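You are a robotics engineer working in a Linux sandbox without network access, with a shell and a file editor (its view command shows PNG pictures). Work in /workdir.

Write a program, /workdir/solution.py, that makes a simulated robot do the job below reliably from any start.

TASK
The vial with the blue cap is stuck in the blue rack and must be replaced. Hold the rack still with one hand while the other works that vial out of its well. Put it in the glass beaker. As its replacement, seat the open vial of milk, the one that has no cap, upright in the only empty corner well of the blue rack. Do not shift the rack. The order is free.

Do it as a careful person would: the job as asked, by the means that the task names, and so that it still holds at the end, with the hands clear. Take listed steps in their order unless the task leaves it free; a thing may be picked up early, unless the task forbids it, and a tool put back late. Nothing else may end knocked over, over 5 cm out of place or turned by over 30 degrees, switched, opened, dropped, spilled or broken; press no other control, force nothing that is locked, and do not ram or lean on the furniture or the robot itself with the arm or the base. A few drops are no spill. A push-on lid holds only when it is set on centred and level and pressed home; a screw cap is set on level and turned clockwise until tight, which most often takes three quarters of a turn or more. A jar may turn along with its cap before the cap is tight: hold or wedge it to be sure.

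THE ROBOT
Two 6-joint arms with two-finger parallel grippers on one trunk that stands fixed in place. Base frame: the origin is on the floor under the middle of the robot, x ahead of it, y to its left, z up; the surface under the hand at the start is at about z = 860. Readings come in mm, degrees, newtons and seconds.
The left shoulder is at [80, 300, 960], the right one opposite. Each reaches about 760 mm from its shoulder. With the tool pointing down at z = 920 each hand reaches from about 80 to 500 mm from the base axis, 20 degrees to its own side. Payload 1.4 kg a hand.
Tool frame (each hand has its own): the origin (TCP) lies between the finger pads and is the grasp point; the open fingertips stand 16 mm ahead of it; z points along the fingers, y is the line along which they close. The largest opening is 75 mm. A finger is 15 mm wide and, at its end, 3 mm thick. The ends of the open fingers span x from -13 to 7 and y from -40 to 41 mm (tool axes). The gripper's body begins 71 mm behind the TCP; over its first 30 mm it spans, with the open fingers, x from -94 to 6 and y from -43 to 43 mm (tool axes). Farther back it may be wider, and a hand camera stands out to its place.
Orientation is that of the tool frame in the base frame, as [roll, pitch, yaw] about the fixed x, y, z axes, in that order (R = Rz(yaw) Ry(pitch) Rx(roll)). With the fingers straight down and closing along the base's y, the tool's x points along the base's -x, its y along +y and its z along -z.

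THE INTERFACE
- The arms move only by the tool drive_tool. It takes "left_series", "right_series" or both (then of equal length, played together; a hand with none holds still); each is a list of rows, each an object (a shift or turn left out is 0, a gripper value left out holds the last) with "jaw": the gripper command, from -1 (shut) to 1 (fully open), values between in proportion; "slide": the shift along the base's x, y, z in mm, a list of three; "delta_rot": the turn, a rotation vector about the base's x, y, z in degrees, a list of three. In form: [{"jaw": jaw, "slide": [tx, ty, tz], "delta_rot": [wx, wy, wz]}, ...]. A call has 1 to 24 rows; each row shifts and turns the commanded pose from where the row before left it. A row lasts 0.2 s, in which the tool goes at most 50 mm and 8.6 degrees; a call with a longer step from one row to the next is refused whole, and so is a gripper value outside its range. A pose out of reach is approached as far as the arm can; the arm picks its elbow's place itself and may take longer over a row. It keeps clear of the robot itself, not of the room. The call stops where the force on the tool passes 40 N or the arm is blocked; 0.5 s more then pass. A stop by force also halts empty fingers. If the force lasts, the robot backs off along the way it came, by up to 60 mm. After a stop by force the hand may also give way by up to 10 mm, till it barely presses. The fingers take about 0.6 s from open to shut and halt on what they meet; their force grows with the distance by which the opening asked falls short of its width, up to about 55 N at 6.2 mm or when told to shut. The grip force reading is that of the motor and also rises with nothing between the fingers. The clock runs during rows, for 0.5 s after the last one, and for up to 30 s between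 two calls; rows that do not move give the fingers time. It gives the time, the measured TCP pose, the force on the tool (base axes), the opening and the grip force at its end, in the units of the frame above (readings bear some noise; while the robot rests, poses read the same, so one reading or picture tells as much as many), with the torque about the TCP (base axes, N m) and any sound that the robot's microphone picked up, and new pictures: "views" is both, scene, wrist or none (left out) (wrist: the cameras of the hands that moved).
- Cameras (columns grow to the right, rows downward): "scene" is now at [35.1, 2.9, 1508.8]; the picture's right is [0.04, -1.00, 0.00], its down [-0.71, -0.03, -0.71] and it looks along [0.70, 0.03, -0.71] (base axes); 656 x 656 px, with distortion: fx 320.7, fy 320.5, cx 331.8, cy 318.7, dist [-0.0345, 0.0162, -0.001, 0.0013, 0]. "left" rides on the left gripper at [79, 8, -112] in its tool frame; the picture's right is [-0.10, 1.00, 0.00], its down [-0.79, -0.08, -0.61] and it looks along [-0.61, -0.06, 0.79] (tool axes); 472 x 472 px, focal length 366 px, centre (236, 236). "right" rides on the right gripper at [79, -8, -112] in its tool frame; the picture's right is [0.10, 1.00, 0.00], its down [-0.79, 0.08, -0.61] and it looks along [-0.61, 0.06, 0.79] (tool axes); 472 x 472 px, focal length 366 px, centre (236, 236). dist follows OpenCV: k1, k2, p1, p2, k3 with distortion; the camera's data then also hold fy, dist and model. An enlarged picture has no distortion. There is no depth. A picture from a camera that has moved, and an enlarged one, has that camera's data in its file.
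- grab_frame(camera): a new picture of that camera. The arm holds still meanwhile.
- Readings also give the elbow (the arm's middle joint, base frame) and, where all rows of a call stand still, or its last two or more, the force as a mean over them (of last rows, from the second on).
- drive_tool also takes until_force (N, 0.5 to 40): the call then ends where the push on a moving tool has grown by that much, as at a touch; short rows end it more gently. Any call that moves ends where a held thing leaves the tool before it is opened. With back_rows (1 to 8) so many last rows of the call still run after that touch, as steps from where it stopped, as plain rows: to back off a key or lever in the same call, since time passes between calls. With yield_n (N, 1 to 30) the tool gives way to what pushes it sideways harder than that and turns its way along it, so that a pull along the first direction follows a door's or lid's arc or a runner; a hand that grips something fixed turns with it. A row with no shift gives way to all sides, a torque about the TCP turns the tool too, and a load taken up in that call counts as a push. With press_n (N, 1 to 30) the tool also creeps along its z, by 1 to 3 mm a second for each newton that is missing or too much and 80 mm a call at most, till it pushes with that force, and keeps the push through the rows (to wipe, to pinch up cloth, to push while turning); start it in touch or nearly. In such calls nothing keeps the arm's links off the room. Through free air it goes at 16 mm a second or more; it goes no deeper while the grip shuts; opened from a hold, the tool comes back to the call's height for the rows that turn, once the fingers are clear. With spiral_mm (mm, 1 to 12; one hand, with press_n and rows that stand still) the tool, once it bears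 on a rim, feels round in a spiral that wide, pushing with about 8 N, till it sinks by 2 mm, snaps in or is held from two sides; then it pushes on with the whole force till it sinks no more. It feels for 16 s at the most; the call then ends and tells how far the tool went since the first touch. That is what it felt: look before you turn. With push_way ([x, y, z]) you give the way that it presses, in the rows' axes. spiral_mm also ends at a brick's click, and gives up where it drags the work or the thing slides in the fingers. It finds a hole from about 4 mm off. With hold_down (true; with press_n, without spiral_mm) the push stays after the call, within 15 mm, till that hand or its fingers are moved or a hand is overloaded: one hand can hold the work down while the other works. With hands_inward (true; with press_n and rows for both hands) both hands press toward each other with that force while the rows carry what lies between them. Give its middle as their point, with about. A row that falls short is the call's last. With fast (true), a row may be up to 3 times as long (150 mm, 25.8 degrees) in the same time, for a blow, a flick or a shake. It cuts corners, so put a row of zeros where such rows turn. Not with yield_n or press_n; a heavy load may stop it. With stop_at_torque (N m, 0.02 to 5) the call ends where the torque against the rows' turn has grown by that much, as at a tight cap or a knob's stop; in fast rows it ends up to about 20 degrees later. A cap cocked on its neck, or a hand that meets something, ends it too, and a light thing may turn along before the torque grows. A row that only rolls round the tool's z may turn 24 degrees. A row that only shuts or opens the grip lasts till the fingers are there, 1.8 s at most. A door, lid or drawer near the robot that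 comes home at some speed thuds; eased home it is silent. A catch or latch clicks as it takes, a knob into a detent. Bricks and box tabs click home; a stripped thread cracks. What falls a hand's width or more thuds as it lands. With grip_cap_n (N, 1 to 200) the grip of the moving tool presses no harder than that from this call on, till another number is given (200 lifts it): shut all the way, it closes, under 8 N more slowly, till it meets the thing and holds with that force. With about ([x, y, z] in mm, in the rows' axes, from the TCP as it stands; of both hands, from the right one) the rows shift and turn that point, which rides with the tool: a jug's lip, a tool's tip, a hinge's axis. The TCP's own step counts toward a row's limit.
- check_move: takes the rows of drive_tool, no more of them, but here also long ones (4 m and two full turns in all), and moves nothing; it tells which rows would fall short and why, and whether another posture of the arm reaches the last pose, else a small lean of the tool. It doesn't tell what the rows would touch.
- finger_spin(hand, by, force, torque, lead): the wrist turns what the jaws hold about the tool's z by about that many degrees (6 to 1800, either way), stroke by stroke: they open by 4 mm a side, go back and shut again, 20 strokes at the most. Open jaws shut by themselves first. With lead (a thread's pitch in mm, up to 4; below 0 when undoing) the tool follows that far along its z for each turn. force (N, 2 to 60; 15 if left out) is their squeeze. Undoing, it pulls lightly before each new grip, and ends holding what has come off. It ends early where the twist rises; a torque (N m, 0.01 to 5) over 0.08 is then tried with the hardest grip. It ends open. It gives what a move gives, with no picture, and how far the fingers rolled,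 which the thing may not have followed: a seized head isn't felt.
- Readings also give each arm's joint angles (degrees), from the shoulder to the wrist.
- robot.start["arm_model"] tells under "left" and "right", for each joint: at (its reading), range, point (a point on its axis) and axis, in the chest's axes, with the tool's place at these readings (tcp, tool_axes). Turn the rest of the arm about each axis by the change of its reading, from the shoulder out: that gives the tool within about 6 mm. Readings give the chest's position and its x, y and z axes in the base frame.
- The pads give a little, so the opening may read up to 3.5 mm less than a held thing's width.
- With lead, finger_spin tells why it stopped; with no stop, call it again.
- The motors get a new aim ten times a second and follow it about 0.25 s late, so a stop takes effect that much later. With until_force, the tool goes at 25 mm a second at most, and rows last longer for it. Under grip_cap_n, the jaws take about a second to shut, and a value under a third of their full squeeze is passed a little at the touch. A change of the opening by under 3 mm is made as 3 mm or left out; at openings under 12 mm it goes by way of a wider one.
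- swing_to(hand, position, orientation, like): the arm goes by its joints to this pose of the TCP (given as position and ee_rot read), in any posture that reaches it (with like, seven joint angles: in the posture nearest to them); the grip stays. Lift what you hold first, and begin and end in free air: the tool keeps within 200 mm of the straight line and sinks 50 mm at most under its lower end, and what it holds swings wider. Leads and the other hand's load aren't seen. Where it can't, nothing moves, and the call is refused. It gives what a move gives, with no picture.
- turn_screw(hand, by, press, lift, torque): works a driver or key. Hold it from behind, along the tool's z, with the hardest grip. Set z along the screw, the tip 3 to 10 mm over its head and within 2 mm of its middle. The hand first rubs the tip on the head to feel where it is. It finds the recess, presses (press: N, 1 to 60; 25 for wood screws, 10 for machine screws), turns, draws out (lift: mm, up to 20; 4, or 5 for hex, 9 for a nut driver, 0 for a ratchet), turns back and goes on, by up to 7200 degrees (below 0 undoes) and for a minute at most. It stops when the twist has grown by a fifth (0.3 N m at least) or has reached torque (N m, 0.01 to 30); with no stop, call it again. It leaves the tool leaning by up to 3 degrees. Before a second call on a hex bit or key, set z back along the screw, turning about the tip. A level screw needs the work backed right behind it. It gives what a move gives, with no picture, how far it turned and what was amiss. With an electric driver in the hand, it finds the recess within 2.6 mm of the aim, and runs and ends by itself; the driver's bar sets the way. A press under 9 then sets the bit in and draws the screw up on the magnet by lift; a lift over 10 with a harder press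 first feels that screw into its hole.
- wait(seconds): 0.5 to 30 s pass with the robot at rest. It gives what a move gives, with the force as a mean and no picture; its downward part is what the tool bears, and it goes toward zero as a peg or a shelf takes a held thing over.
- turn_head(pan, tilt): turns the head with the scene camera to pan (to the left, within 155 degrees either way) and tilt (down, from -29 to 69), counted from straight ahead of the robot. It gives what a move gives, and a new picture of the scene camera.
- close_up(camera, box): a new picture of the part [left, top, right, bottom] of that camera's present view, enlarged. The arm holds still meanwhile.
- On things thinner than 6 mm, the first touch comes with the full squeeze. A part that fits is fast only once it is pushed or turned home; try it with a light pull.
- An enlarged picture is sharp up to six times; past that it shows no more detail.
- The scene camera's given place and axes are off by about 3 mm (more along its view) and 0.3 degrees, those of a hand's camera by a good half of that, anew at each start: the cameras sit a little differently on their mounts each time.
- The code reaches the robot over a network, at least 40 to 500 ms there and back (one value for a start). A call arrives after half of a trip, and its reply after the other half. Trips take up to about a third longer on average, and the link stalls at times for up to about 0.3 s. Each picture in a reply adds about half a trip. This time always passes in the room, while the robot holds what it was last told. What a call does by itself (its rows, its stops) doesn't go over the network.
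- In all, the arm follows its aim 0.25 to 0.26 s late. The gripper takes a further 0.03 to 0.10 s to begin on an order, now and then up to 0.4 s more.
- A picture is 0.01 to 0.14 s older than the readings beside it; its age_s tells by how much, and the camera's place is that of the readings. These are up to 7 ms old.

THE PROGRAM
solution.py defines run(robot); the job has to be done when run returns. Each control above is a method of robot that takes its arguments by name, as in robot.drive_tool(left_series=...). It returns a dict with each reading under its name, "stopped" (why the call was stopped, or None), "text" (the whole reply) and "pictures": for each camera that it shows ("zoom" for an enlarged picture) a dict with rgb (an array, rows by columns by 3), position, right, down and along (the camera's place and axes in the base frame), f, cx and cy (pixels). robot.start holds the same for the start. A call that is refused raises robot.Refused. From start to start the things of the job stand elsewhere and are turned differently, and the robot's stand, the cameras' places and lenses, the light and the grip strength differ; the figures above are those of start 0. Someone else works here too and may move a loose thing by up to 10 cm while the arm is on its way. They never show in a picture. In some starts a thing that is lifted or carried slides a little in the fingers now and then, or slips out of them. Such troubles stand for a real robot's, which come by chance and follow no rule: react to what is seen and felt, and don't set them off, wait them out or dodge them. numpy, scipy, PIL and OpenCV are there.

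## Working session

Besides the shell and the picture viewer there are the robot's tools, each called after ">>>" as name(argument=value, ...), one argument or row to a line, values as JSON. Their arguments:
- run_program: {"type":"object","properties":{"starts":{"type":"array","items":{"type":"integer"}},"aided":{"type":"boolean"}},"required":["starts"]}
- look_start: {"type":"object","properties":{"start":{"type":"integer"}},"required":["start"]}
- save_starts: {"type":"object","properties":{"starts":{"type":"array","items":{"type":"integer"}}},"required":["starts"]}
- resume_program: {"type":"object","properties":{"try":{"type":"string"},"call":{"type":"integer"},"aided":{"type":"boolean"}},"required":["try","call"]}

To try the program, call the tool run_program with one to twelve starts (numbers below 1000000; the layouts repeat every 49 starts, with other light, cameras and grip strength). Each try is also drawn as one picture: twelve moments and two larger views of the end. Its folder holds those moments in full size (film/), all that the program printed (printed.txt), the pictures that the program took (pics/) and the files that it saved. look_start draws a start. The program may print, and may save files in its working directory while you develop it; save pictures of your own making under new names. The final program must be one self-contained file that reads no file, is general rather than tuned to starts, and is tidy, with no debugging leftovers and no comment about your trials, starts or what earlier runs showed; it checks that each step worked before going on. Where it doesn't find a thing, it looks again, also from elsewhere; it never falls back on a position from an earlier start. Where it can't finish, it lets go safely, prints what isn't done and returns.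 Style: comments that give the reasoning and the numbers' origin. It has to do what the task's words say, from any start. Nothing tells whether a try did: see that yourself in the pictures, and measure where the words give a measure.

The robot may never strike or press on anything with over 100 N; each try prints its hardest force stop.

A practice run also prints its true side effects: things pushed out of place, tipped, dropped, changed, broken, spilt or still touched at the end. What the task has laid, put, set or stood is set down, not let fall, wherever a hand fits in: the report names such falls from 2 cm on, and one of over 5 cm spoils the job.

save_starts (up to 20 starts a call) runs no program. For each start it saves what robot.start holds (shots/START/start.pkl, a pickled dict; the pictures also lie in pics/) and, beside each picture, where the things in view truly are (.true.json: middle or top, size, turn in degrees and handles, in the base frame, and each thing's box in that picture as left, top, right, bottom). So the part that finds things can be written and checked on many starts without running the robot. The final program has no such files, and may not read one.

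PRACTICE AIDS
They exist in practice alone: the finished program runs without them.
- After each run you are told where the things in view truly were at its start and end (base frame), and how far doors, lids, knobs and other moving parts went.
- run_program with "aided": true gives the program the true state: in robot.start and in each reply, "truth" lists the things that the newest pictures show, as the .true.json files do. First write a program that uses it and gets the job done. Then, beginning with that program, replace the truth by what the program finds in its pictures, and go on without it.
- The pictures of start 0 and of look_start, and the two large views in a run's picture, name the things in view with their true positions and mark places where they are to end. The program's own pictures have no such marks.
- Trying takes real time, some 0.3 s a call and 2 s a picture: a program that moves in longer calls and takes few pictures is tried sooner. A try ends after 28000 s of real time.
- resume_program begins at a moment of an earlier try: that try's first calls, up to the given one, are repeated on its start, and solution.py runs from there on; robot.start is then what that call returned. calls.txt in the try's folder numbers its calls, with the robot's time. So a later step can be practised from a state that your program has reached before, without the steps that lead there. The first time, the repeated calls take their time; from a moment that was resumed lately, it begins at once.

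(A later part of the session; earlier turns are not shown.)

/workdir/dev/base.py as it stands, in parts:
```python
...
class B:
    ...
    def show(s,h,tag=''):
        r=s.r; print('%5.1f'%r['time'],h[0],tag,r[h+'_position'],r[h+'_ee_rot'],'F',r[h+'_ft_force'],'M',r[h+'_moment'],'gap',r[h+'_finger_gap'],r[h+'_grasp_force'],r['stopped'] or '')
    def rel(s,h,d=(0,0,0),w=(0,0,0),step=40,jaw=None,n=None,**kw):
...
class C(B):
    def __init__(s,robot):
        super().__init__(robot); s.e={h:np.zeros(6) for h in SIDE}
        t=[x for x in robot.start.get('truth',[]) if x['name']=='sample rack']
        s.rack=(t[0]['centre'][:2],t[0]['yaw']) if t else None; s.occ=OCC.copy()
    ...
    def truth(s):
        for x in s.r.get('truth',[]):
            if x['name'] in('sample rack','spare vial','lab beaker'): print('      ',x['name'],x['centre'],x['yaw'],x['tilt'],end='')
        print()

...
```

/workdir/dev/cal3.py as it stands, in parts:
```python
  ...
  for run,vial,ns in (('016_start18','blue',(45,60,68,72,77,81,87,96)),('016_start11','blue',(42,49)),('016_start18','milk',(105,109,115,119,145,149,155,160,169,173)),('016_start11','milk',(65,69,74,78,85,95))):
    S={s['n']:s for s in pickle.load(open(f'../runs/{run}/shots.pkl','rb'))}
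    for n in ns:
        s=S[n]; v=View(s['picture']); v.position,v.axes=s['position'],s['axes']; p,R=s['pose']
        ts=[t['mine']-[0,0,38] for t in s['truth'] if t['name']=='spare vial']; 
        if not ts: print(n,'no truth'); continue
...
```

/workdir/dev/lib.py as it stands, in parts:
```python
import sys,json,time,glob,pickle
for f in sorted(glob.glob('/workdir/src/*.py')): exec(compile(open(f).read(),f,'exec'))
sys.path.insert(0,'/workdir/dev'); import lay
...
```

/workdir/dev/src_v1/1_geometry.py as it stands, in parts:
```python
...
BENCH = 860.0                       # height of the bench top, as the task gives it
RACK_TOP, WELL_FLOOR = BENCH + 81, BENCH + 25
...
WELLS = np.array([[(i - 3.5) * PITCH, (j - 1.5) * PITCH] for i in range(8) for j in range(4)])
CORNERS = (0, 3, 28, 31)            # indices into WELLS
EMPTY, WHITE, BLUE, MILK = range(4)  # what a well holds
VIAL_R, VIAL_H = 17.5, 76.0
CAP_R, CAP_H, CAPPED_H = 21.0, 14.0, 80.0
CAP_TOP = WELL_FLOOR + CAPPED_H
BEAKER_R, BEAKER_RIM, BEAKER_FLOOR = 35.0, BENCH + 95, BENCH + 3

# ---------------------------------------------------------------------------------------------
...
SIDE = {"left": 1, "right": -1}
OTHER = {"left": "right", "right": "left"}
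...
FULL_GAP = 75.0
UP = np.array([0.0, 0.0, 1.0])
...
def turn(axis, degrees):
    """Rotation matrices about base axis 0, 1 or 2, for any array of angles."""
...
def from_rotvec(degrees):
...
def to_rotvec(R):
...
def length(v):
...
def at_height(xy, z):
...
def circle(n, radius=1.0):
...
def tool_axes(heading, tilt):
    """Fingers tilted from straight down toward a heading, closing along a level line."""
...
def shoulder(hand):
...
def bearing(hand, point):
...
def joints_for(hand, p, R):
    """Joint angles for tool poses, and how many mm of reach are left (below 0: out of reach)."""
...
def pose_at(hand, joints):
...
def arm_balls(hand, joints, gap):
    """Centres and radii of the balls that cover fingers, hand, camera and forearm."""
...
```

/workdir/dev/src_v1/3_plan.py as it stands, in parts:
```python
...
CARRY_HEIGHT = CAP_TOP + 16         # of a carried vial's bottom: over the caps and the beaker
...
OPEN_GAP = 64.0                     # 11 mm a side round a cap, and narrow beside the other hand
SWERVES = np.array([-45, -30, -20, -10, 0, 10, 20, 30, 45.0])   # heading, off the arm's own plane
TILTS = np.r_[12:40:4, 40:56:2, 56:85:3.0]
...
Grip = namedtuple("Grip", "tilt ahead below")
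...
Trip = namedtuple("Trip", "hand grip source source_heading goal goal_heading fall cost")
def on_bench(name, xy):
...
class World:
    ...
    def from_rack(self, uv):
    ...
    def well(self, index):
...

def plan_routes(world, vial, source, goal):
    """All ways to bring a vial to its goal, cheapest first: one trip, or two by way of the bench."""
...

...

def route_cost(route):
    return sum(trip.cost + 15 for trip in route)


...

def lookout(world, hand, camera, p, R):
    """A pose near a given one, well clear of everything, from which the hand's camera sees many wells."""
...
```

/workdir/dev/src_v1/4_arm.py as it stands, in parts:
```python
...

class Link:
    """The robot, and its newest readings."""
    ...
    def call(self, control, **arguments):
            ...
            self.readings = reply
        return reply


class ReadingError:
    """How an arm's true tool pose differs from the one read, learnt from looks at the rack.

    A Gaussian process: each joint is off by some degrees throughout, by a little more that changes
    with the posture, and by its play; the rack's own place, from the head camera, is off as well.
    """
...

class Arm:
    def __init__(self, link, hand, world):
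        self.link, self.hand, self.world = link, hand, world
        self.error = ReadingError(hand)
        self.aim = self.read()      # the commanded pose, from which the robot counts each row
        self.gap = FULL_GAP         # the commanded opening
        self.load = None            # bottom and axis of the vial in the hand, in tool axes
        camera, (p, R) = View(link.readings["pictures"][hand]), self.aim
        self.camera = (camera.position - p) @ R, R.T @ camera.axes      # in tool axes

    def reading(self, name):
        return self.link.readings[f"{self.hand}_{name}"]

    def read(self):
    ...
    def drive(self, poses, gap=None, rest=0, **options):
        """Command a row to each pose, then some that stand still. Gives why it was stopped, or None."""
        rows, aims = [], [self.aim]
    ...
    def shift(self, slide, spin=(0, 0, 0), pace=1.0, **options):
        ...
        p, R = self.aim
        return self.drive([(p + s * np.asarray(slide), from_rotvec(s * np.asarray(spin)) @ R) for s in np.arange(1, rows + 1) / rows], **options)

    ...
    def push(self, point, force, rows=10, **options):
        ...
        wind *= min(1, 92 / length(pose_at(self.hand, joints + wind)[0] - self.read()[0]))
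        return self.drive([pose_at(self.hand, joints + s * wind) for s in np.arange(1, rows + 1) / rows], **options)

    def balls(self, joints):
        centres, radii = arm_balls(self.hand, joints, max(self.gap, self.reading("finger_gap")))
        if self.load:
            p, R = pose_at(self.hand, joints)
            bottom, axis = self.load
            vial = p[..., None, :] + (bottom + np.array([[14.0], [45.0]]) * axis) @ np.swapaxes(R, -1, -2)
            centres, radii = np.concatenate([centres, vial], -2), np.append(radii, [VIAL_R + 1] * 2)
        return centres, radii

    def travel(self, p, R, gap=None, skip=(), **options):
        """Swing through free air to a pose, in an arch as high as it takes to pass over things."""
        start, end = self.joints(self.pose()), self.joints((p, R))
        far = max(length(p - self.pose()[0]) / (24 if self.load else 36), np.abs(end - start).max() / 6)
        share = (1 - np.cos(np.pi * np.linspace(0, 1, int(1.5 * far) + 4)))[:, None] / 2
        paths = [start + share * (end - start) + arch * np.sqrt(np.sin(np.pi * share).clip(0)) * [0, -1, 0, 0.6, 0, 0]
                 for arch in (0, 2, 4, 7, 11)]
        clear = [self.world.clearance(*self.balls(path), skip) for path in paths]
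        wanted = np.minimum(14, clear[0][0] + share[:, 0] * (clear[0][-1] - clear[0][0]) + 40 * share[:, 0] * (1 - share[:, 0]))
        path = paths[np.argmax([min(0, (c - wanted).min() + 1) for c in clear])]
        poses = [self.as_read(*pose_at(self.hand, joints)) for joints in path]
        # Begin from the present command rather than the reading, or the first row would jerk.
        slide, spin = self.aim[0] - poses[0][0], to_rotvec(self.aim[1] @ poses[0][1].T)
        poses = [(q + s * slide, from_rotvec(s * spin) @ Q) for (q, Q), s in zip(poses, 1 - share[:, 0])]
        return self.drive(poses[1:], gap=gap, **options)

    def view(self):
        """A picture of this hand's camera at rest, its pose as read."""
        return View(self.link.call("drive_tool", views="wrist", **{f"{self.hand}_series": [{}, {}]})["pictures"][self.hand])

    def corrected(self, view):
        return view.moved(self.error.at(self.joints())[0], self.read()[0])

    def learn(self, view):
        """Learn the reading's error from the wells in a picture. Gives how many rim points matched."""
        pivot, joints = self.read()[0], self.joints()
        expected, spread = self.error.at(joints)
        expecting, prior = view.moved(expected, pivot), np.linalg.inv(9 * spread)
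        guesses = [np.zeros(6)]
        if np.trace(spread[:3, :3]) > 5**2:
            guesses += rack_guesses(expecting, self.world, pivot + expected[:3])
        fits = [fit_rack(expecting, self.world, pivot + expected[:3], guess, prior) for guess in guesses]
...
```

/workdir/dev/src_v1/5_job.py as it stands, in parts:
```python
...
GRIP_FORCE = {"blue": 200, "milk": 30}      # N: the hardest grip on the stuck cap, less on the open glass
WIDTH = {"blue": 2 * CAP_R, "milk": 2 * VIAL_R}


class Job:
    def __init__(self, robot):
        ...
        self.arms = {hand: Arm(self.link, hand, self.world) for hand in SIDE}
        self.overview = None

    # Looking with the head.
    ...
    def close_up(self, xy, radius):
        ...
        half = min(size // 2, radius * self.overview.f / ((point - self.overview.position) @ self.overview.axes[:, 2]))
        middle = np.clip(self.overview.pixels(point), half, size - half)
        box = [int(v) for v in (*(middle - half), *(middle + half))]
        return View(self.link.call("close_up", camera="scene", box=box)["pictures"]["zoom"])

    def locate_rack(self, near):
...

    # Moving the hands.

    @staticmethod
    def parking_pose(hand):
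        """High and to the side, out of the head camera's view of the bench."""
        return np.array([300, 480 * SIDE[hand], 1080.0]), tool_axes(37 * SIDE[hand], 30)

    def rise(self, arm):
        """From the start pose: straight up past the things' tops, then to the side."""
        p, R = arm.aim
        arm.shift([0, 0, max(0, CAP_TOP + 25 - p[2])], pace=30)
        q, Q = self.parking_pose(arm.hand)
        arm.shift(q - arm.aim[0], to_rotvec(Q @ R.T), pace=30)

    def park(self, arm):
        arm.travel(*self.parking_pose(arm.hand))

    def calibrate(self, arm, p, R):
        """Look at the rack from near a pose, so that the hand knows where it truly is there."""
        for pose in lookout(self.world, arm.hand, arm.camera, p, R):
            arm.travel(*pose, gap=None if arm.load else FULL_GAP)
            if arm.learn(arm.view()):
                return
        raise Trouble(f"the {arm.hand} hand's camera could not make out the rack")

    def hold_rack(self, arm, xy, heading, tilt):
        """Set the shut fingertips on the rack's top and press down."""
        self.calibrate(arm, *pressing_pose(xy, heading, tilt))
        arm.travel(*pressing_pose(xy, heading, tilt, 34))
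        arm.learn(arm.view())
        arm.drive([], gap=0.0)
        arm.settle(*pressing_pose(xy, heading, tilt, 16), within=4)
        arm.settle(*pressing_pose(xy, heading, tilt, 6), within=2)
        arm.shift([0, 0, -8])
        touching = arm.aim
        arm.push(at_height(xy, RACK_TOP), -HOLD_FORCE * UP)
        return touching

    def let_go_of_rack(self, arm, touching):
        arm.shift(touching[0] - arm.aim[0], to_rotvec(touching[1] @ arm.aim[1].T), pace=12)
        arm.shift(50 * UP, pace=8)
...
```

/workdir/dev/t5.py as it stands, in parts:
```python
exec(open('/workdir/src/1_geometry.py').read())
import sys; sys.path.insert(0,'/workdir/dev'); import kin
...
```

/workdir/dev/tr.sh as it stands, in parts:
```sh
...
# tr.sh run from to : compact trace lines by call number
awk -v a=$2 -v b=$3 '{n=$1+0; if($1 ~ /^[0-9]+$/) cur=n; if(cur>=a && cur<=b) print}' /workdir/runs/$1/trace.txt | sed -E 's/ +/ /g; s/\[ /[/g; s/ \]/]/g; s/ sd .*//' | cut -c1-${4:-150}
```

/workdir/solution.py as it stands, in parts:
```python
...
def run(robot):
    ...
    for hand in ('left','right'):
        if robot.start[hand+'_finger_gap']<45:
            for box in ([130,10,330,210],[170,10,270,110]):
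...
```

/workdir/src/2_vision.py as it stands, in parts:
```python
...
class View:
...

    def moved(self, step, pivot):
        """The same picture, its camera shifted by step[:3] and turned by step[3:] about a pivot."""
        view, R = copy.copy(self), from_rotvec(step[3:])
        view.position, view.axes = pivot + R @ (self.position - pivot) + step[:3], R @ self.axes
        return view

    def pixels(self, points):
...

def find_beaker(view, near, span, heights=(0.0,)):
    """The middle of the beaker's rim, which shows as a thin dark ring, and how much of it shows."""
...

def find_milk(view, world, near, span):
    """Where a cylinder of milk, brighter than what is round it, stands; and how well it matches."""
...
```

```bash
cd /workdir; python - <<'E'
s=open('src/3_plan.py').read()
a=s.index('def plan_routes'); b=s.index('def route_cost')
s=s[:a]+'''def plan_routes(world, vial, source, goal, held=None):
    """All ways to bring a vial to its goal, cheapest first: one trip, or two by way of the bench.

    For a vial that is in a hand already, held is that hand and its grip, and there is no source.
    """
    def first(hand):
        if held:
            return Grip(*(np.array([g]) for g in held[1])), np.zeros(1), [None]
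        cost, heading, _ = visit_costs(world, hand, grips, source, [0], OPEN_GAP)
        return grips, grip_cost + cost, heading

    def last(hand, some_grips):
        return visit_costs(world, hand, some_grips, goal, FALLS, WIDTH[vial] + 6)

    def best_trip(hand, some_grips, start, take, end, leave):
        cost = take[0] + leave[0]
        k = cost.argmin()
        return Trip(hand, Grip(*(g[k] for g in some_grips)), start, take[1][k], end, leave[1][k], leave[2][k], cost[k])

    def shortlist(some_grips, cost, *more):
        """The best grip of each tilt, so that few need to be tried at the many bare places."""
        picks = [min(np.nonzero(some_grips.tilt == t)[0], key=cost.__getitem__) for t in np.unique(some_grips.tilt)]
        picks = np.array([k for k in picks if cost[k] < cost.min() + 25], int)
        return Grip(*(g[picks] for g in some_grips)), [np.asarray(c)[picks] for c in (cost, *more)]

    grips, grip_cost = grip_choices(vial)
    takes = {hand: first(hand) for hand in ([held[0]] if held else SIDE)}
    routes = [[best_trip(hand, some, source, take, goal, last(hand, some))] for hand, (some, *take) in takes.items()]
    if min(map(route_cost, routes)) > 70:       # a second trip never costs less than this
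        givers = {hand: shortlist(*take) for hand, take in takes.items() if np.isfinite(take[1].min())}
        leaves = {hand: last(hand, grips) for hand in SIDE}
        takers = {hand: shortlist(grips, grip_cost + leave[0], *leave[1:]) for hand, leave in leaves.items() if np.isfinite(leave[0].min())}
        for xy in free_spots(world, vial) if givers and takers else ():
            spot = on_bench(vial, xy)
            there = [best_trip(hand, some, source, take, spot, visit_costs(world, hand, some, spot, [0], WIDTH[vial] + 12))
                     for hand, (some, take) in givers.items()]
            onward = [best_trip(hand, some, spot, visit_costs(world, hand, some, spot, [0], OPEN_GAP), goal, leave)
                      for hand, (some, leave) in takers.items()]
            routes += [[trip, min(onward, key=lambda t: t.cost)] for trip in there]
    return sorted((r for r in routes if np.isfinite(route_cost(r))), key=route_cost)


'''+s[b:]
s=s.replace('''SWERVES =''','''FALLS = (4, 9, 14, 18, 26, 34, 42)  # heights over the floor at which the fingers may let go
SWERVES =''',1)
a=s.index('def lookout')
s=s[:a].rstrip()+'\n\n\n'
open('src/3_plan.py','w').write(s)

s=open('src/1_geometry.py').read()
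s=s.replace('''CAP_TOP = WELL_FLOOR + CAPPED_H
''','''CAP_TOP = WELL_FLOOR + CAPPED_H
WIDTH = {"blue": 2 * CAP_R, "milk": 2 * VIAL_R}     # of the two vials, where they are gripped
''')
open('src/1_geometry.py','w').write(s)

s=open('src/4_arm.py').read()
s=s.replace('''class Link:''','''# A vial in the hand: which one, and its bottom and axis in tool axes.
Load = namedtuple("Load", "vial bottom axis")


class Link:''')
a=s.index('class Arm:'); b=s.index('    def reading(self')
s=s[:a]+'''class Arm:
    def __init__(self, link, hand, world):
        self.link, self.hand, self.world = link, hand, world
        self.error = ReadingError(hand)
        self.aim = self.read()      # the commanded pose, from which the robot counts each row
        self.gap = FULL_GAP         # the commanded opening
        self.load = None
        self.partner = None         # the other arm
        view, (p, R) = View(link.readings["pictures"][hand]), self.aim
        self.camera = view.placed((view.position - p) @ R, R.T @ view.axes)     # in tool axes

'''+s[b:]
s=s.replace('''        """Command a row to each pose, then some that stand still. Gives why it was stopped, or None."""''','''        """Command a row to each pose, then some that stand still."""''')
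s=s.replace('''                self.aim = self.read()
                return reply["stopped"]
        self.aim = aims[-1]
        return None
''','''                self.aim = self.read()
                break
        else:
            self.aim = aims[-1]
        if self.load and self.reading("finger_gap") < WIDTH[self.load.vial] - 12:
            self.load = None
        if reply["stopped"]:
            raise Trouble(f"the {self.hand} hand was stopped: {reply['stopped']}")
''')
s=s.replace("        return self.drive([(p + s *","        self.drive([(p + s *").replace("        return self.drive([pose_at","        self.drive([pose_at")
a=s.index('    def balls(self'); b=s.index('    def learn(self')
s=s[:a]+'''    def balls(self, joints):
        centres, radii = arm_balls(self.hand, joints, max(self.gap, self.reading("finger_gap")))
        if self.load:
            p, R = pose_at(self.hand, joints)
            vial = p[..., None, :] + (self.load.bottom + np.array([[14.0], [45.0]]) * self.load.axis) @ np.swapaxes(R, -1, -2)
            centres, radii = np.concatenate([centres, vial], -2), np.append(radii, [VIAL_R + 1] * 2)
        return centres, radii

    def clearance(self, joints):
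        """How far the arm would be, at these joint angles, from the things and from the other arm."""
        (ours, our_radii), (theirs, their_radii) = self.balls(joints), self.partner.balls(self.partner.joints(self.partner.pose()))
        apart = (length(ours[..., None, :] - theirs) - our_radii[:, None] - their_radii).min((-1, -2))
        return np.minimum(self.world.clearance(ours, our_radii), apart - 10)

    def path(self, p, R):
        """Joint angles that swing to a pose, in an arch as high as it takes to pass over things."""
        start, end = self.joints(self.pose()), self.joints((p, R))
        far = max(length(p - self.pose()[0]) / (24 if self.load else 36), np.abs(end - start).max() / 6)
        share = (1 - np.cos(np.pi * np.linspace(0, 1, int(1.5 * far) + 4))) / 2
        paths = [start + np.outer(share, end - start) + np.outer(arch * np.sqrt(np.sin(np.pi * share).clip(0)), [0, -1, 0, 0.6, 0, 0])
                 for arch in (0, 2, 4, 7, 11, 16)]
        clear = [self.clearance(path) for path in paths]
        wanted = np.minimum(14, clear[0][0] + share * (clear[0][-1] - clear[0][0]) + 40 * share * (1 - share))
        return paths[np.argmax([min(0, (c - wanted).min() + 1) for c in clear])], share

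    def travel(self, p, R, gap=None):
        path, share = self.path(p, R)
        poses = [self.as_read(*pose_at(self.hand, joints)) for joints in path]
        # Begin from the present command rather than the reading, or the first row would jerk.
        slide, spin = self.aim[0] - poses[0][0], to_rotvec(self.aim[1] @ poses[0][1].T)
        self.drive([(q + s * slide, from_rotvec(s * spin) @ Q) for (q, Q), s in zip(poses, 1 - share)][1:], gap=gap)

    def lookouts(self, p, R, points, worth):
        """Poses near a given one and above everything, from which the camera sees some points, best first.

        Worth rates a pose by which of the points it shows and by the sine of how steeply it sees them.
        """
        back, up, tilt, swerve = grid((20, 50, 80, 120, 180), (20, 55, 90), (15, 25, 35, 45, 52), (-25, 0, 25)).reshape(-1, 4).T
        heading = np.degrees(np.arctan2(R[1, 2], R[0, 2]))
        q, Q = p + turn(2, heading)[:, 0] * -back[:, None] + up[:, None] * UP, tool_axes(heading + swerve, tilt)
        joints, slack = joints_for(self.hand, q, Q)
        sight = points - (q + Q @ self.camera.position)[:, None]
        x, y, z = np.moveaxis(sight @ Q @ self.camera.axes, -1, 0)
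        shown = (np.abs(x) < 0.55 * z) & (y > -0.55 * z) & (y < 0.1 * z)      # the fingers fill the rest
        score = worth(shown, -sight[..., 2] / length(sight)) - length(joints - self.joints((p, R)))
        centres, radii = self.balls(joints)
        score -= 1000 * ((slack < 12) | (self.clearance(joints) < 18) | ((centres[..., 2] - radii).min(1) < CAP_TOP))
        return [(q[k], Q[k]) for k in np.argsort(-score)[[0, 4, 12]]]

    def view(self):
        """A picture of this hand's camera at rest, its pose as read."""
        return View(self.link.call("drive_tool", views="wrist", **{f"{self.hand}_series": [{}, {}]})["pictures"][self.hand])

    def corrected(self, view):
        return view.moved(self.error.at(self.joints())[0], self.read()[0])

    def held(self):
        """The bottom and the axis of the vial in the hand, in the base frame."""
        p, R = self.pose()
        return p + R @ self.load.bottom, R @ self.load.axis

    def grip(self):
        """How the vial sits in the hand, in the planner's terms."""
        _, bottom, axis = self.load
        return Grip(np.degrees(np.arctan2(-axis[0], -axis[2])), bottom @ np.cross([0, 1, 0], axis), -bottom @ axis)

    def inspect_load(self):
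        """Measure in a close-up how the vial sits in the fingers: it may have slid."""
        vial, (p, R), (bottom, axis) = self.load.vial, self.pose(), self.held()
        pixels = vial_outline(self.camera, vial, self.load.bottom[None], self.load.axis, 13.0)[0]
        half = np.ptp(pixels, axis=0).max() / 2
        middle = np.clip((pixels.min(0) + pixels.max(0)) / 2, half, self.camera.rgb.shape[0] - half)
        view = self.corrected(self.link.close_up(self.hand, middle, half))
        ahead = np.cross(R[:, 1], axis)
        frame = np.array([ahead, np.cross(axis, ahead), axis]).T / [length(ahead), length(ahead), 1]
        bottom, axis, share = max((fit_vial(view, vial, bottom, frame, doubt) for doubt in ((3, 2, 4, 2.5, 4), (6, 2, 8, 2.5, 7))),
                                  key=lambda fit: round(fit[2], 1))
        if share > 0.4:
            self.load = Load(vial, (bottom - p) @ R, axis @ R)
        return share

'''+s[b:]
s=s.replace('''        return reply


class ReadingError''','''        return reply

    def close_up(self, camera, middle, half):
        box = [int(v) for v in (*(middle - half), *(middle + half))]
        return View(self.call("close_up", camera=camera, box=box)["pictures"]["zoom"])


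class ReadingError''')
open('src/4_arm.py','w').write(s)

s=open('src/2_vision.py').read()
s=s.replace('''    def moved(self, step, pivot):
        """The same picture, its camera shifted by step[:3] and turned by step[3:] about a pivot."""
        view, R = copy.copy(self), from_rotvec(step[3:])
        view.position, view.axes = pivot + R @ (self.position - pivot) + step[:3], R @ self.axes
        return view
''','''    def placed(self, position, axes):
        view = copy.copy(self)
        view.position, view.axes = position, axes
        return view

    def moved(self, step, pivot):
        """The same picture, its camera shifted by step[:3] and turned by step[3:] about a pivot."""
        R = from_rotvec(step[3:])
        return self.placed(pivot + R @ (self.position - pivot) + step[:3], R @ self.axes)
''')
open('src/2_vision.py','w').write(s)

s=open('src/5_job.py').read()
s=s.replace('''WIDTH = {"blue": 2 * CAP_R, "milk": 2 * VIAL_R}
''','''ATTEMPTS = 7            # trips and fresh starts allowed for each vial
''')
s=s.replace('''        self.overview = None
''','''        for hand, arm in self.arms.items():
            arm.partner = self.arms[OTHER[hand]]
        self.overview = None
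        self.pressing = {}      # for a hand that holds the rack down, its command before it pressed
        self.parked = set()
        self.delivered = set()
''',1)
s=s.replace('''        middle = np.clip(self.overview.pixels(point), half, size - half)
        box = [int(v) for v in (*(middle - half), *(middle + half))]
        return View(self.link.call("close_up", camera="scene", box=box)["pictures"]["zoom"])
''','''        return self.link.close_up("scene", np.clip(self.overview.pixels(point), half, size - half), half)
''')
a=s.index('    # Moving the hands.')
s=s[:a]+'''    # Moving the hands.

    @staticmethod
    def parking_pose(hand, tilt=30.0):
        """High and to the side, out of the head camera's view of the bench."""
        heading = 37 * SIDE[hand]
        return shoulder(hand) + turn(2, heading) @ [300 + 3 * max(0, tilt - 30), 0, 120], tool_axes(heading, tilt)

    def rise(self, arm):
        """From the start pose: straight up past the things' tops, then to the side."""
        p, R = arm.aim
        arm.shift([0, 0, max(0, CAP_TOP + 25 - p[2])], pace=30)
        q, Q = self.parking_pose(arm.hand)
        arm.shift(q - arm.aim[0], to_rotvec(Q @ R.T), pace=30)
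        self.parked.add(arm.hand)

    def withdraw(self):
        """Bring both hands out of the way from wherever they are; the one on the rack goes last."""
        for arm in sorted(self.arms.values(), key=lambda a: a.hand in self.pressing):
            if arm.hand in self.parked:
                continue
            if arm.hand in self.pressing:
                self.let_go_of_rack(arm)
            elif arm.load and arm.held()[0][2] < CARRY_HEIGHT - 10:
                arm.shift((CARRY_HEIGHT + 8 - arm.held()[0][2]) * UP, pace=6)
            elif not arm.load and arm.pose()[0][2] < CAP_TOP + 20:
                self.back_off(arm)
            self.park(arm)

    def park(self, arm):
        arm.travel(*self.parking_pose(arm.hand, arm.grip().tilt if arm.load else 30))
        self.parked.add(arm.hand)

    def calibrate(self, arm, p, R):
        """Look at the rack from near a pose, so that the hand knows where it truly is there."""
        def worth(shown, steepness):
            return 25 * np.minimum((shown * np.clip(steepness - 0.25, 0, 0.4) / 0.4).sum(1), 6)

        wells = at_height(self.world.from_rack(WELLS[self.world.contents == EMPTY]), RACK_TOP)
        for pose in arm.lookouts(p, R, wells, worth):
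            arm.travel(*pose, gap=None if arm.load else OPEN_GAP)
            if arm.learn(arm.view()):
                return
        raise Trouble(f"the {arm.hand} hand's camera could not make out the rack")

    def face(self, arm, p, R, xy, radius, low, high):
        """Go near a pose, to where the hand's camera shows all of an upright cylinder; give the picture."""
        points = np.vstack([at_height(xy + circle(6, radius), z) for z in (low, high)])
        arm.travel(*arm.lookouts(p, R, points, lambda shown, steepness: 30 * shown.sum(1))[0], gap=None if arm.load else OPEN_GAP)
        view = arm.view()
        arm.learn(view)
        return arm.corrected(view)

    def hold_rack(self, arm, xy, heading, tilt):
        """Set the shut fingertips on the rack's top and press down."""
        self.calibrate(arm, *pressing_pose(xy, heading, tilt))
        arm.travel(*pressing_pose(xy, heading, tilt, 34))
        arm.learn(arm.view())
        arm.drive([], gap=0.0)
        arm.settle(*pressing_pose(xy, heading, tilt, 16), within=4)
        arm.settle(*pressing_pose(xy, heading, tilt, 6), within=2)
        arm.shift([0, 0, -8])
        self.pressing[arm.hand] = arm.aim
        arm.push(at_height(xy, RACK_TOP), -HOLD_FORCE * UP)

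    def let_go_of_rack(self, arm):
        p, R = self.pressing[arm.hand]
        arm.shift(p - arm.aim[0], to_rotvec(R @ arm.aim[1].T), pace=12)
        del self.pressing[arm.hand]
        arm.shift(50 * UP, pace=8)

    @staticmethod
    def over(arm, place, heading, z):
        """The tool pose that has the vial's bottom at a height over a place, as it now sits in the hand."""
        grip = arm.grip()
        R = tool_axes(heading, grip.tilt + lean_needed(arm.hand, grip, place, heading, z))
        R = R @ from_rotvec(np.degrees(np.cross(arm.load.axis, UP @ tool_axes(0, grip.tilt))))
        return at_height(place.xy, z) - R @ arm.load.bottom, R

    @staticmethod
    def grasp(arm, vial, bottom):
        """Shut the fingers on an upright vial and note how it sits in them."""
        arm.drive([], gap=0.0, rest=3, grip_cap_n=GRIP_FORCE[vial])
        if abs(arm.reading("finger_gap") - WIDTH[vial] + 1.5) > 3.5:
            arm.drive([], gap=OPEN_GAP, rest=2)
            raise Trouble(f"the fingers missed the {vial} vial")
        p, R = arm.pose()
        arm.load = Load(vial, (bottom - p) @ R * [1, 0, 1], UP @ R * [1, 0, 1])

    def raise_to(self, arm, trip, z, pace):
        """Follow the way up out of the trip's source, from wherever the vial is now."""
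        now = arm.held()[0][2]
        steps = np.linspace(now, z, max(3, int(abs(z - now) / pace) + 1) + 1)
        poses = [self.over(arm, trip.source, trip.source_heading, h) for h in steps]
        (p0, R0), (q, Q) = poses[0], arm.aim
        arm.drive([(q + p - p0, R @ R0.T @ Q) for p, R in poses[1:]])

    def pull_out(self, trip, hold):
        """Work the blue vial out of its well while the other hand holds the rack down."""
        arm, holder = self.arms[trip.hand], self.arms[OTHER[trip.hand]]
        bottom = at_height(trip.source.xy, WELL_FLOOR)
        p, R = holding_pose(trip.grip, bottom, trip.source_heading)
        self.parked.clear()
        self.hold_rack(holder, *hold)
        self.calibrate(arm, p, R)
        arm.travel(*backed_off(p, R, 40.0))
        arm.learn(arm.view())
        arm.settle(*backed_off(p, R, 12.0), within=4)
        arm.learn(arm.view())
        arm.settle(p + UP, R, within=2)
        self.grasp(arm, "blue", bottom)
        for _ in range(12):
            self.raise_to(arm, trip, min(arm.held()[0][2] + 18, RACK_TOP + 22), 2.5)
            if arm.held()[0][2] > RACK_TOP + 12:
                break
        else:
            arm.shift(arm.read()[0] - arm.aim[0], pace=10)
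            self.let_go(arm, 9)
            raise Trouble("the blue vial did not come out")
        self.world.contents[trip.source.name] = EMPTY
        self.let_go_of_rack(holder)
        self.raise_to(arm, trip, CARRY_HEIGHT + 4, 6)
        self.park(holder)

    def pick_up(self, trip, vial):
        """Take a vial that stands on the bench, looking at it from ever nearer."""
        arm, bottom = self.arms[trip.hand], at_height(trip.source.xy, BENCH)
        self.parked.discard(arm.hand)
        view = self.face(arm, *holding_pose(trip.grip, bottom, trip.source_heading), trip.source.xy, 28, BENCH, BENCH + CAPPED_H)
        for back, doubt, within in ((28.0, 9, 5), (0.0, 3, 2.5), (0.0, 2, 1.5)):
            bottom, _, share = fit_vial(view, vial, bottom, np.eye(3), (doubt, doubt, 3, 0.7, 0.7))
            if share < 0.4:
                raise Trouble(f"the {vial} vial is not where it was")
            p, R = backed_off(*holding_pose(trip.grip, bottom, trip.source_heading), back)
            if back:
                arm.travel(p, R)
            arm.settle(p, R, within=within)
            view = arm.corrected(arm.view()) if doubt > 2 else None
        self.grasp(arm, vial, bottom)
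        del self.world.standing[vial]
        self.raise_to(arm, trip, BENCH + 25, 3)
        arm.inspect_load()
        self.raise_to(arm, trip, CARRY_HEIGHT + 4, 10)

    @staticmethod
    def back_off(arm):
        p, R = arm.pose()
        arm.shift(backed_off(p, R, 30.0)[0] - p, pace=4)
        arm.shift(backed_off(p, R, 45.0)[0] - p, pace=10)

    def let_go(self, arm, room):
        """Open the fingers by a little room a side and draw them back off the vial."""
        gap, arm.load = WIDTH[arm.load.vial] + 2 * room, None
        arm.drive([], gap=gap, rest=2)
        self.back_off(arm)

    def stand(self, arm, place, heading):
        """Stand the vial on the bench: lower it till it sinks no more."""
        vial = arm.load.vial
        arm.travel(*self.over(arm, place, heading, CARRY_HEIGHT + 4))
        arm.inspect_load()
        for z, within in ((BENCH + 60, 10), (BENCH + 16, 4)):
            arm.settle(*self.over(arm, place, heading, z), within=within)
        heights = [arm.held()[0][2]]
        while heights[-1] > BENCH - 12 and (len(heights) < 4 or heights[-4] - heights[-1] > 3):
            arm.shift(-3 * UP)
            heights.append(arm.held()[0][2])
        arm.shift(5 * UP)
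        self.world.standing[vial] = arm.held()[0][:2]
        self.let_go(arm, 9)

    def put_in_beaker(self, arm, place, heading, fall):
        view = self.face(arm, *self.over(arm, place, heading, CARRY_HEIGHT), place.xy, BEAKER_R + 10, BEAKER_RIM, BEAKER_RIM)
        rim, share = find_beaker(view, place.xy, 24, np.arange(-8, 9, 2.0))
        if share < 0.25:
            raise Trouble("the beaker is not where it was")
        place = place._replace(xy=rim[:2])
        arm.travel(*self.over(arm, place, heading, CARRY_HEIGHT))
        arm.inspect_load()
        for z in (BEAKER_RIM + 5, BEAKER_RIM - 30):
            arm.settle(*self.over(arm, place, heading, z), within=5)
        rim, share = find_beaker(arm.corrected(arm.view()), place.xy, 8, rim[2] - BEAKER_RIM + np.arange(-4, 5, 2.0))
        place = place._replace(xy=rim[:2])
        floor = BEAKER_FLOOR + rim[2] - BEAKER_RIM
        for z, within in ((floor + fall + 14, 4), (floor + fall, 2)):
            arm.settle(*self.over(arm, place, heading, z), within=within)
        arm.view()
        self.let_go(arm, 2)

    def seat(self, arm, place, heading, fall):
        p, R = self.over(arm, place, heading, CARRY_HEIGHT)
        self.calibrate(arm, p, R)
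        arm.inspect_load()
        arm.travel(*self.over(arm, place, heading, CARRY_HEIGHT))
        for z, within in ((RACK_TOP + 18, 4), (RACK_TOP + 8, 2)):
            arm.settle(*self.over(arm, place, heading, z), within=within)
            arm.learn(arm.view())
            arm.inspect_load()
        for z in (RACK_TOP + 5, RACK_TOP - 4, RACK_TOP - 12):
            arm.settle(*self.over(arm, place, heading, z), within=1.5, tries=3)
        arm.learn(arm.view())
        arm.inspect_load()
        for z, within in ((WELL_FLOOR + fall + 12, 4), (WELL_FLOOR + fall, 2)):
            arm.settle(*self.over(arm, place, heading, z), within=within)
        arm.view()
        self.let_go(arm, 3)
        self.world.contents[place.name] = MILK

    # The plan.

    def take(self, vial, goal):
        """Get a vial into the hand from which its best route leads on. Gives that hand's trip."""
        world = self.world
        in_rack = vial == "blue" and (world.contents == BLUE).any()
        source = world.well(int(np.argmax(world.contents == BLUE))) if in_rack else on_bench(vial, world.standing[vial])
        routes = plan_routes(world, vial, source, goal)
        if not routes:
            raise Trouble(f"no way was found to bring the {vial} vial to its place")
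        if not in_rack:
            self.pick_up(routes[0][0], vial)
            return routes[0][0]
        firsts = filter(None, (next((r for r in routes if r[0].hand == hand), None) for hand in SIDE))
        route, hold = min(((r, plan_hold(world, r[0])) for r in firsts), key=lambda o: route_cost(o[0]) + o[1][0])
        self.pull_out(route[0], hold[1:])
        return route[0]

    def advance(self, vial, goal):
        """Make one trip with a vial: to its goal, or to a place on the bench on the way there."""
        arm = next((arm for arm in self.arms.values() if arm.load), None)
        if arm:
            routes = plan_routes(self.world, vial, None, goal, (arm.hand, arm.grip()))
            if not routes:
                raise Trouble(f"no way was found to bring the {vial} vial to its place")
            trip = routes[0][0]
        else:
            trip = self.take(vial, goal)
        arm = self.arms[trip.hand]
        self.parked.discard(arm.hand)
        if trip.goal is not goal:
            self.stand(arm, trip.goal, trip.goal_heading)
            return
        (self.put_in_beaker if vial == "blue" else self.seat)(arm, goal, trip.goal_heading, trip.fall)
        self.delivered.add(vial)

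    def look_round(self):
        self.locate_rack(self.world.rack_xy)
        self.locate("beaker")
        if "milk" not in self.delivered and not any(arm.load and arm.load.vial == "milk" for arm in self.arms.values()):
            self.locate("milk")

    def work(self):
        world = self.world
        for arm in self.arms.values():
            self.rise(arm)
        self.survey()
        corner = [k for k in CORNERS if world.contents[k] == EMPTY][0]
        for vial in ("blue", "milk"):
            for _ in range(ATTEMPTS):
                try:
                    self.withdraw()
                    if vial in self.delivered:
                        break
                    self.look_round()
                    self.advance(vial, world.beaker() if vial == "blue" else world.well(corner))
                except Trouble as trouble:
                    print(trouble)
                    if vial == "blue" and vial not in world.standing and BLUE not in world.contents and not any(a.load for a in self.arms.values()):
                        self.withdraw()
                        self.close_up(world.rack_xy, 400)
                        return
        self.look_round()


def run(robot):
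    Job(robot).work()
'''
open('src/5_job.py','w').write(s)
E
cat > dev/dbg.py <<'E'
"""debug helpers: load the program's parts and log each call"""
import glob,pickle,sys
for f in sorted(glob.glob('/workdir/src/*.py')): exec(compile(open(f).read(),f,'exec'))
np.set_printoptions(precision=1,suppress=True,linewidth=220)
LOG=[];TRUTH={};JOB=[];SHOTS=[];LAST={}
_call=Link.call
def call(self,control,**kw):
    r=_call(self,control,**kw); LOG.append(control); note_truth(r)
    for k,p in (r.get('pictures') or {}).items(): LAST['picture']=p
    if r.get('stopped'): print('!! %d STOPPED'%len(LOG),r['stopped'])
    for l in r['text'].splitlines():
        if 'sound' in l.lower() or 'heard' in l.lower(): print('!! %d'%len(LOG),l)
    return r
Link.call=call
def to_mine(c):
    w=JOB[0].world; k=TRUTH['rack0']
    if 'off' not in TRUTH: TRUTH['off']=w.rack_xy-k['centre'][:2]
    return at_height(np.array(c[:2])+TRUTH['off'],c[2])
def note_truth(r):
    T=r.get('truth',[]) or []
    for x in T:
        if x['name']=='sample rack':
            TRUTH.setdefault('rack0',x)
            if (x['centre'],x['yaw'])!=(TRUTH.get('rack',x)['centre'],TRUTH.get('rack',x)['yaw']): print('!! %d rack moved'%len(LOG),np.subtract(x['centre'],TRUTH['rack0']['centre']),x['yaw']-TRUTH['rack0']['yaw'])
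            TRUTH['rack']=x
        if x['name']=='lab beaker':
            if length(np.subtract(x['centre'],TRUTH.get('beaker',x)['centre']))>2: print('!! %d beaker moved'%len(LOG),np.subtract(x['centre'],TRUTH['beaker']['centre']))
            TRUTH['beaker']=x
    if T: TRUTH['now']=T
def truths():
    if 'rack0' not in TRUTH or JOB[0].world.rack_xy is None: return ''
    o=[]
    for x in TRUTH['now']:
        if x['name']=='spare vial': o.append('vial%s t%d'%(to_mine(x['centre'])-[0,0,38],x['tilt']))
        if x['name']=='lab beaker': o.append('beaker%s'%to_mine(x['centre'])[:2])
    return 'TRUE '+' '.join(o)
_drive=Arm.drive
def drive(self,poses,gap=None,rest=0,**o):
    try: _drive(self,poses,gap,rest,**o)
    finally:
        p,R=self.read(); r=self.link.readings; h=self.hand
        print('%3d %5.1f'%(len(LOG),r['time']),h[0].upper(),'%-9s'%caller(),self.pose()[0],('b%s'%self.held()[0] if self.load else ''),'lag',p-self.aim[0],to_rotvec(R@self.aim[1].T),'F',np.round(r[h+'_ft_force']).astype(int),'gap',r[h+'_finger_gap'],round(r[h+'_grasp_force']))
Arm.drive=drive
_learn=Arm.learn
def learn(self,view):
    b=self.error.at(self.joints()); n=_learn(self,view); a=self.error.at(self.joints())
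    print('%3d   learn'%len(LOG),self.hand,n,'err',a[0],'change',a[0]-b[0],'sd',np.sqrt(np.diag(b[1])),'->',np.sqrt(np.diag(a[1]))[:3]); return n
Arm.learn=learn
def caller():
    f=sys._getframe(2)
    while '5_job' not in f.f_code.co_filename and f.f_back: f=f.f_back
    return f.f_code.co_name[:9]
def shoot(view,who,arm=None,**more):
    w=JOB[0].world; ok='rack0' in TRUTH and w.rack_xy is not None
    SHOTS.append(dict(n=len(LOG),who=who,hand=arm and arm.hand,picture=LAST['picture'],position=view.position,axes=view.axes,pose=arm and arm.pose(),load=arm and arm.load and tuple(arm.load),
        truth=[dict(x,mine=to_mine(x['centre'])) for x in TRUTH['now'] if 'centre' in x] if ok else [],rack=(w.rack_xy,w.rack_yaw,None if w.contents is None else w.contents.copy()),standing=dict(w.standing),**more))
_view=Arm.view
def view(self):
    v=_view(self); shoot(self.corrected(v),caller(),self)
    print('%3d   view'%len(LOG),caller(),truths()); return v
Arm.view=view
_close=Job.close_up
def close_up(self,xy,radius):
    v=_close(self,xy,radius); shoot(v,'head '+sys._getframe(1).f_code.co_name); print('%3d   head'%len(LOG),truths()); return v
Job.close_up=close_up
_fit=fit_vial
def fit_vial(view,vial,bottom,frame,doubt):
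    r=_fit(view,vial,bottom,frame,doubt); arm=min(JOB[0].arms.values(),key=lambda a:length(a.pose()[0]-view.position))
    if not SHOTS or SHOTS[-1]['n']!=len(LOG) or 'fit' not in SHOTS[-1]: shoot(view,'fit '+caller(),arm,fit=(vial,bottom,frame,doubt))
    ts=[x for x in SHOTS[-1]['truth'] if x['name']=='spare vial']; R=arm.pose()[1]; H=turn(2,np.degrees(np.arctan2(R[1,2],R[0,2]))); e=''
    if ts:
        t=min(ts,key=lambda x:length(x['mine']-r[0]-38*r[1])); e='ERR %s tilt %d'%((r[0]+38*r[1]-t['mine'])@H,t['tilt'])
    print('%3d   fit'%len(LOG),vial,r[0],'moved',(r[0]-bottom)@H,'lean',np.degrees(r[1]@H)[:2],'%.2f'%r[2],e); return r
def traced(name,fmt):
    f=globals()[name]
    def g(*a,**k):
        r=f(*a,**k); print('     ' if 'plan' not in name else '%d'%len(LOG)+'>',name,fmt(a,r)); return r
    globals()[name]=g
traced('find_beaker',lambda a,r:'%s %.2f'%r)
traced('find_milk',lambda a,r:'%s %.2f'%r)
def fmt_route(r): return ' > '.join('%s t%d a%d b%d s%+d/%+d f%d c%d'%(t.hand[0].upper(),t.grip.tilt,t.grip.ahead,t.grip.below,round(t.source_heading-bearing(t.hand,t.source.xy)) if t.source else 0,round(t.goal_heading-bearing(t.hand,t.goal.xy)),t.fall,t.cost) for t in r)
traced('plan_routes',lambda a,r:fmt_route(r[0]) if r else 'NONE')
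_init=Job.__init__
def init(self,robot): _init(self,robot); JOB[:]=[self]; note_truth(robot.start)
Job.__init__=init
_run=run
def run(robot):
    import io,contextlib,traceback
    buf=io.StringIO()
    with contextlib.redirect_stdout(buf):
        try: _run(robot)
        except Exception: traceback.print_exc(file=buf)
    open('trace.txt','w').write(buf.getvalue()); pickle.dump(SHOTS,open('shots.pkl','wb'))
    print('\n'.join(l[:150] for l in buf.getvalue().splitlines() if not (l[:3].strip().isdigit() and l[3]==' ' or l[:4]=='    ')))
E
cp dev/sol_dbg.py solution.py; cat solution.py; cd dev; time python tplan.py 2>&1 | cut -c1-170
```

```text
exec(open('/workdir/dev/dbg.py').read())
 0 y  16 L t52 a6 o16 s+0/+0 f14 c52 H[-92 -46] t62 c47                                  | NO MILK 1s
 1 y 108 L t44 a5 o16 s+0/+0 f0 c9 > R t50 a6 o16 s+0/+0 f14 c30 H[-138    0] t56 c33    | L t65 a7 o19 s+0/-20 f14 c46 1s
 2 y  -6 L t52 a6 o16 s+0/+0 f0 c24 > R t46 a5 o16 s+0/+0 f14 c20 H[-92 -46] t83 c77     | NO MILK 1s
 3 y  -1 R t52 a6 o16 s+0/+0 f14 c49 H[-138    0] t40 c25                                | R t71 a11 o19 s+0/+0 f14 c80 1s
 4 y-101 L t36 a4 o16 s+0/+0 f0 c7 > R t48 a5 o16 s+0/+0 f14 c33 H[138 -46] t52 c31      | R t48 a5 o23 s+0/+0 f14 c16 2s
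 5 y 180 L t52 a6 o16 s+0/+0 f0 c24 > R t46 a5 o16 s+0/+0 f14 c21 H[138   0] t65 c42     | L t52 a6 o23 s+0/+0 f14 c19 1s
 6 y 170 L t68 a7 o16 s-20/+0 f0 c30 > R t46 a5 o16 s+0/+0 f14 c21 H[138   0] t62 c42    | L t56 a6 o23 s+0/+0 f14 c22 1s
 7 y -93 R t62 a7 o16 s+10/+0 f18 c60 H[-92   0] t32 c22                                 | R t48 a5 o23 s+0/+0 f14 c14 1s
 8 y -25 L t44 a5 o16 s+0/+0 f0 c8 > R t48 a5 o16 s+0/+0 f14 c24 H[138 -46] t83 c78      | L t54 a6 o23 s+0/+10 f14 c34 1s
 9 y -73 L t48 a5 o16 s+0/+0 f14 c30 H[138   0] t48 c30                                  | R t48 a5 o23 s+0/+0 f14 c13 1s
10 y 180 L t48 a5 o16 s+0/+0 f0 c9 > R t36 a4 o16 s+0/+0 f14 c19 H[92  0] t62 c41        | L t54 a6 o23 s+10/+0 f14 c22 1s
11 y -93 R t46 a5 o16 s+10/+0 f14 c41 H[-92   0] t28 c22                                 | R t42 a5 o23 s+0/+0 f14 c14 1s
12 y 103 L t52 a6 o16 s-30/+0 f0 c19 > R t46 a5 o16 s+0/+0 f14 c21 H[-92   0] t48 c25    | L t42 a5 o19 s-10/+0 f14 c33 1s
13 y  19 R t62 a7 o16 s+10/+0 f18 c64 H[-138    0] t46 c26                               | L t59 a10 o15 s+0/+10 f42 c133 2s
14 y -10 R t56 a6 o16 s+0/+0 f18 c54 H[-138    0] t36 c25                                | L t65 a11 o27 s+0/+30 f14 c50 1s
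15 y  75 L t46 a5 o16 s+0/+0 f0 c52 > R t56 a6 o16 s+0/+0 f18 c47 H[-138    0] t44 c26   | L t68 a7 o19 s+0/-30 f14 c50 1s
16 y  84 L t46 a5 o16 s+0/+0 f0 c34 > R t46 a5 o16 s+0/+0 f14 c32 H[-138    0] t56 c33   | L t65 a7 o23 s+0/-30 f14 c37 1s
17 y-169 L t59 a6 o16 s+0/+10 f18 c59 H[138   0] t54 c32                                 | L t36 a4 o19 s+0/+0 f14 c15 2s
18 y 113 L t44 a5 o16 s+0/+0 f0 c10 > R t46 a5 o16 s+0/+0 f14 c22 H[-138    0] t48 c28   | R t32 a4 o27 s+0/+0 f0 c0 > L t48 a5 o23 s+0/+0 f14 c15 2s
19 y  94 L t44 a5 o16 s+0/+0 f0 c23 > R t46 a5 o16 s+0/+0 f14 c22 H[-138    0] t48 c27   | L t48 a5 o23 s+0/-10 f14 c28 1s
20 y -89 R t52 a6 o16 s+20/+0 f14 c52 H[-92 -46] t24 c22                                 | R t48 a5 o23 s+0/+0 f14 c13 1s
21 y-104 R t48 a5 o16 s+0/+0 f14 c40 H[-92 -46] t20 c23                                  | R t40 a5 o23 s+0/+0 f14 c13 1s
22 y 103 L t44 a5 o16 s+0/+0 f0 c14 > R t50 a6 o16 s+0/+0 f14 c30 H[-138    0] t62 c39   | L t44 a5 o23 s+0/+0 f14 c14 1s
23 y 151 L t48 a5 o16 s+0/+0 f0 c9 > R t59 a6 o16 s+0/+0 f18 c50 H[138   0] t62 c47      | L t62 a7 o23 s+0/+0 f14 c37 1s
24 y  96 L t44 a5 o16 s+0/+0 f0 c23 > R t46 a5 o16 s+0/+0 f14 c31 H[-138    0] t62 c43   | R t40 a5 o27 s+0/+0 f0 c1 > L t54 a6 o23 s+0/-20 f14 c24 2s
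25 y  89 L t54 a6 o16 s-30/+0 f0 c72 > R t46 a5 o16 s+0/+0 f14 c32 H[-138    0] t48 c27  | R t40 a5 o27 s+0/+0 f0 c1 > L t65 a7 o19 s+10/-20 f14 c35 1s
26 y  78 L t44 a5 o16 s+0/+0 f0 c19 > R t36 a4 o16 s+0/+0 f14 c19 H[-138    0] t48 c26   | R t52 a6 o27 s-20/+0 f0 c13 > L t44 a5 o23 s+0/+0 f14 c26 2s
27 y  76 L t44 a5 o16 s+0/+0 f14 c39 H[-138    0] t46 c26                                | L t65 a7 o19 s+0/-45 f14 c39 1s
28 y-169 L t48 a5 o16 s+0/+0 f0 c10 > R t46 a5 o16 s+0/+0 f14 c23 H[138   0] t48 c28     | R t48 a5 o19 s+0/+0 f14 c18 1s
29 y  86 L t44 a5 o16 s+0/+0 f0 c12 > R t36 a4 o16 s+0/+0 f14 c19 H[-138    0] t40 c25   | L t65 a7 o19 s+10/-30 f14 c47 1s
30 y -88 L t36 a4 o16 s+0/+0 f0 c7 > R t48 a5 o16 s+0/+0 f14 c25 H[138 -46] t59 c34      | R t54 a6 o23 s+0/+0 f14 c21 2s
31 y 179 L t52 a6 o16 s+0/+0 f14 c51 H[138   0] t56 c34                                  | L t48 a5 o23 s+0/+0 f14 c14 1s
33 y 178 L t48 a5 o16 s+0/+0 f0 c10 > R t48 a5 o16 s+0/+0 f14 c28 H[138   0] t54 c32     | L t62 a7 o23 s+0/+0 f14 c27 1s
34 y -81 R t48 a5 o16 s-20/+0 f14 c37 H[-138    0] t16 c22                               | R t40 a5 o23 s+0/+0 f14 c13 1s
35 y -67 R t48 a5 o16 s-10/+0 f14 c41 H[-138    0] t12 c21                               | R t48 a5 o23 s+0/+0 f14 c14 1s
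36 y  91 L t46 a5 o16 s+0/+0 f0 c44 > R t48 a5 o16 s+0/+0 f14 c33 H[-138    0] t56 c34   | R t36 a4 o27 s+0/+0 f0 c1 > L t59 a6 o23 s+0/-20 f14 c29 1s
37 y -98 R t48 a5 o16 s+10/+0 f14 c42 H[-92   0] t32 c24                                 | R t48 a5 o23 s+0/+0 f14 c14 1s
38 y -91 R t65 a7 o12 s+10/+0 f18 c65 H[-92 -46] t20 c21                                 | R t48 a5 o23 s+0/+0 f14 c13 2s
39 y -79 L t48 a5 o16 s+0/+0 f0 c8 > R t50 a6 o16 s+0/+0 f14 c40 H[138 -46] t65 c42      | R t62 a7 o23 s+0/+0 f14 c27 2s
40 y   2 R t59 a6 o16 s+0/+0 f18 c58 H[-92   0] t48 c27                                  | R t71 a11 o19 s+0/+0 f14 c69 2s
41 y-166 L t48 a5 o16 s+0/+0 f0 c10 > R t48 a5 o16 s+0/+0 f14 c38 H[138   0] t54 c31     | L t50 a6 o23 s+0/+0 f14 c18 1s
42 y 174 L t44 a5 o16 s+0/+0 f0 c8 > R t46 a5 o16 s+0/+0 f14 c22 H[138   0] t50 c30      | R t50 a6 o19 s+0/+0 f14 c19 2s
43 y  88 L t46 a5 o16 s+10/+20 f0 c54 > R t54 a6 o16 s+0/+0 f18 c49 H[-138    0] t46 c26 | L t62 a7 o19 s+0/-20 f14 c40 1s
44 y 155 L t48 a5 o16 s+0/+0 f0 c8 > R t44 a5 o16 s+0/+0 f14 c20 H[138   0] t62 c54      | L t65 a7 o23 s+0/+0 f14 c31 1s
45 y-173 L t48 a5 o16 s+0/+0 f0 c9 > R t48 a5 o16 s+0/+0 f14 c23 H[138   0] t50 c29      | R t56 a6 o19 s+0/+0 f14 c25 1s
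46 y  89 L t46 a5 o16 s+0/+0 f0 c20 > R t46 a5 o16 s+0/+0 f14 c21 H[-138    0] t48 c27   | R t52 a6 o27 s-20/+0 f0 c14 > L t46 a5 o19 s+0/+0 f14 c19 2s
47 y 176 L t46 a5 o16 s+0/+0 f0 c9 > R t46 a5 o16 s+0/+0 f14 c20 H[138   0] t52 c31      | R t54 a6 o19 s+0/+0 f14 c25 1s
48 y  92 L t44 a5 o16 s+0/+0 f0 c11 > R t32 a4 o16 s+0/+0 f14 c18 H[-138    0] t46 c26   | R t36 a4 o27 s+0/+0 f0 c1 > L t44 a5 o23 s+0/+0 f14 c16 2s
real	1m5.773s
user	1m4.379s
sys	0m1.424s
```

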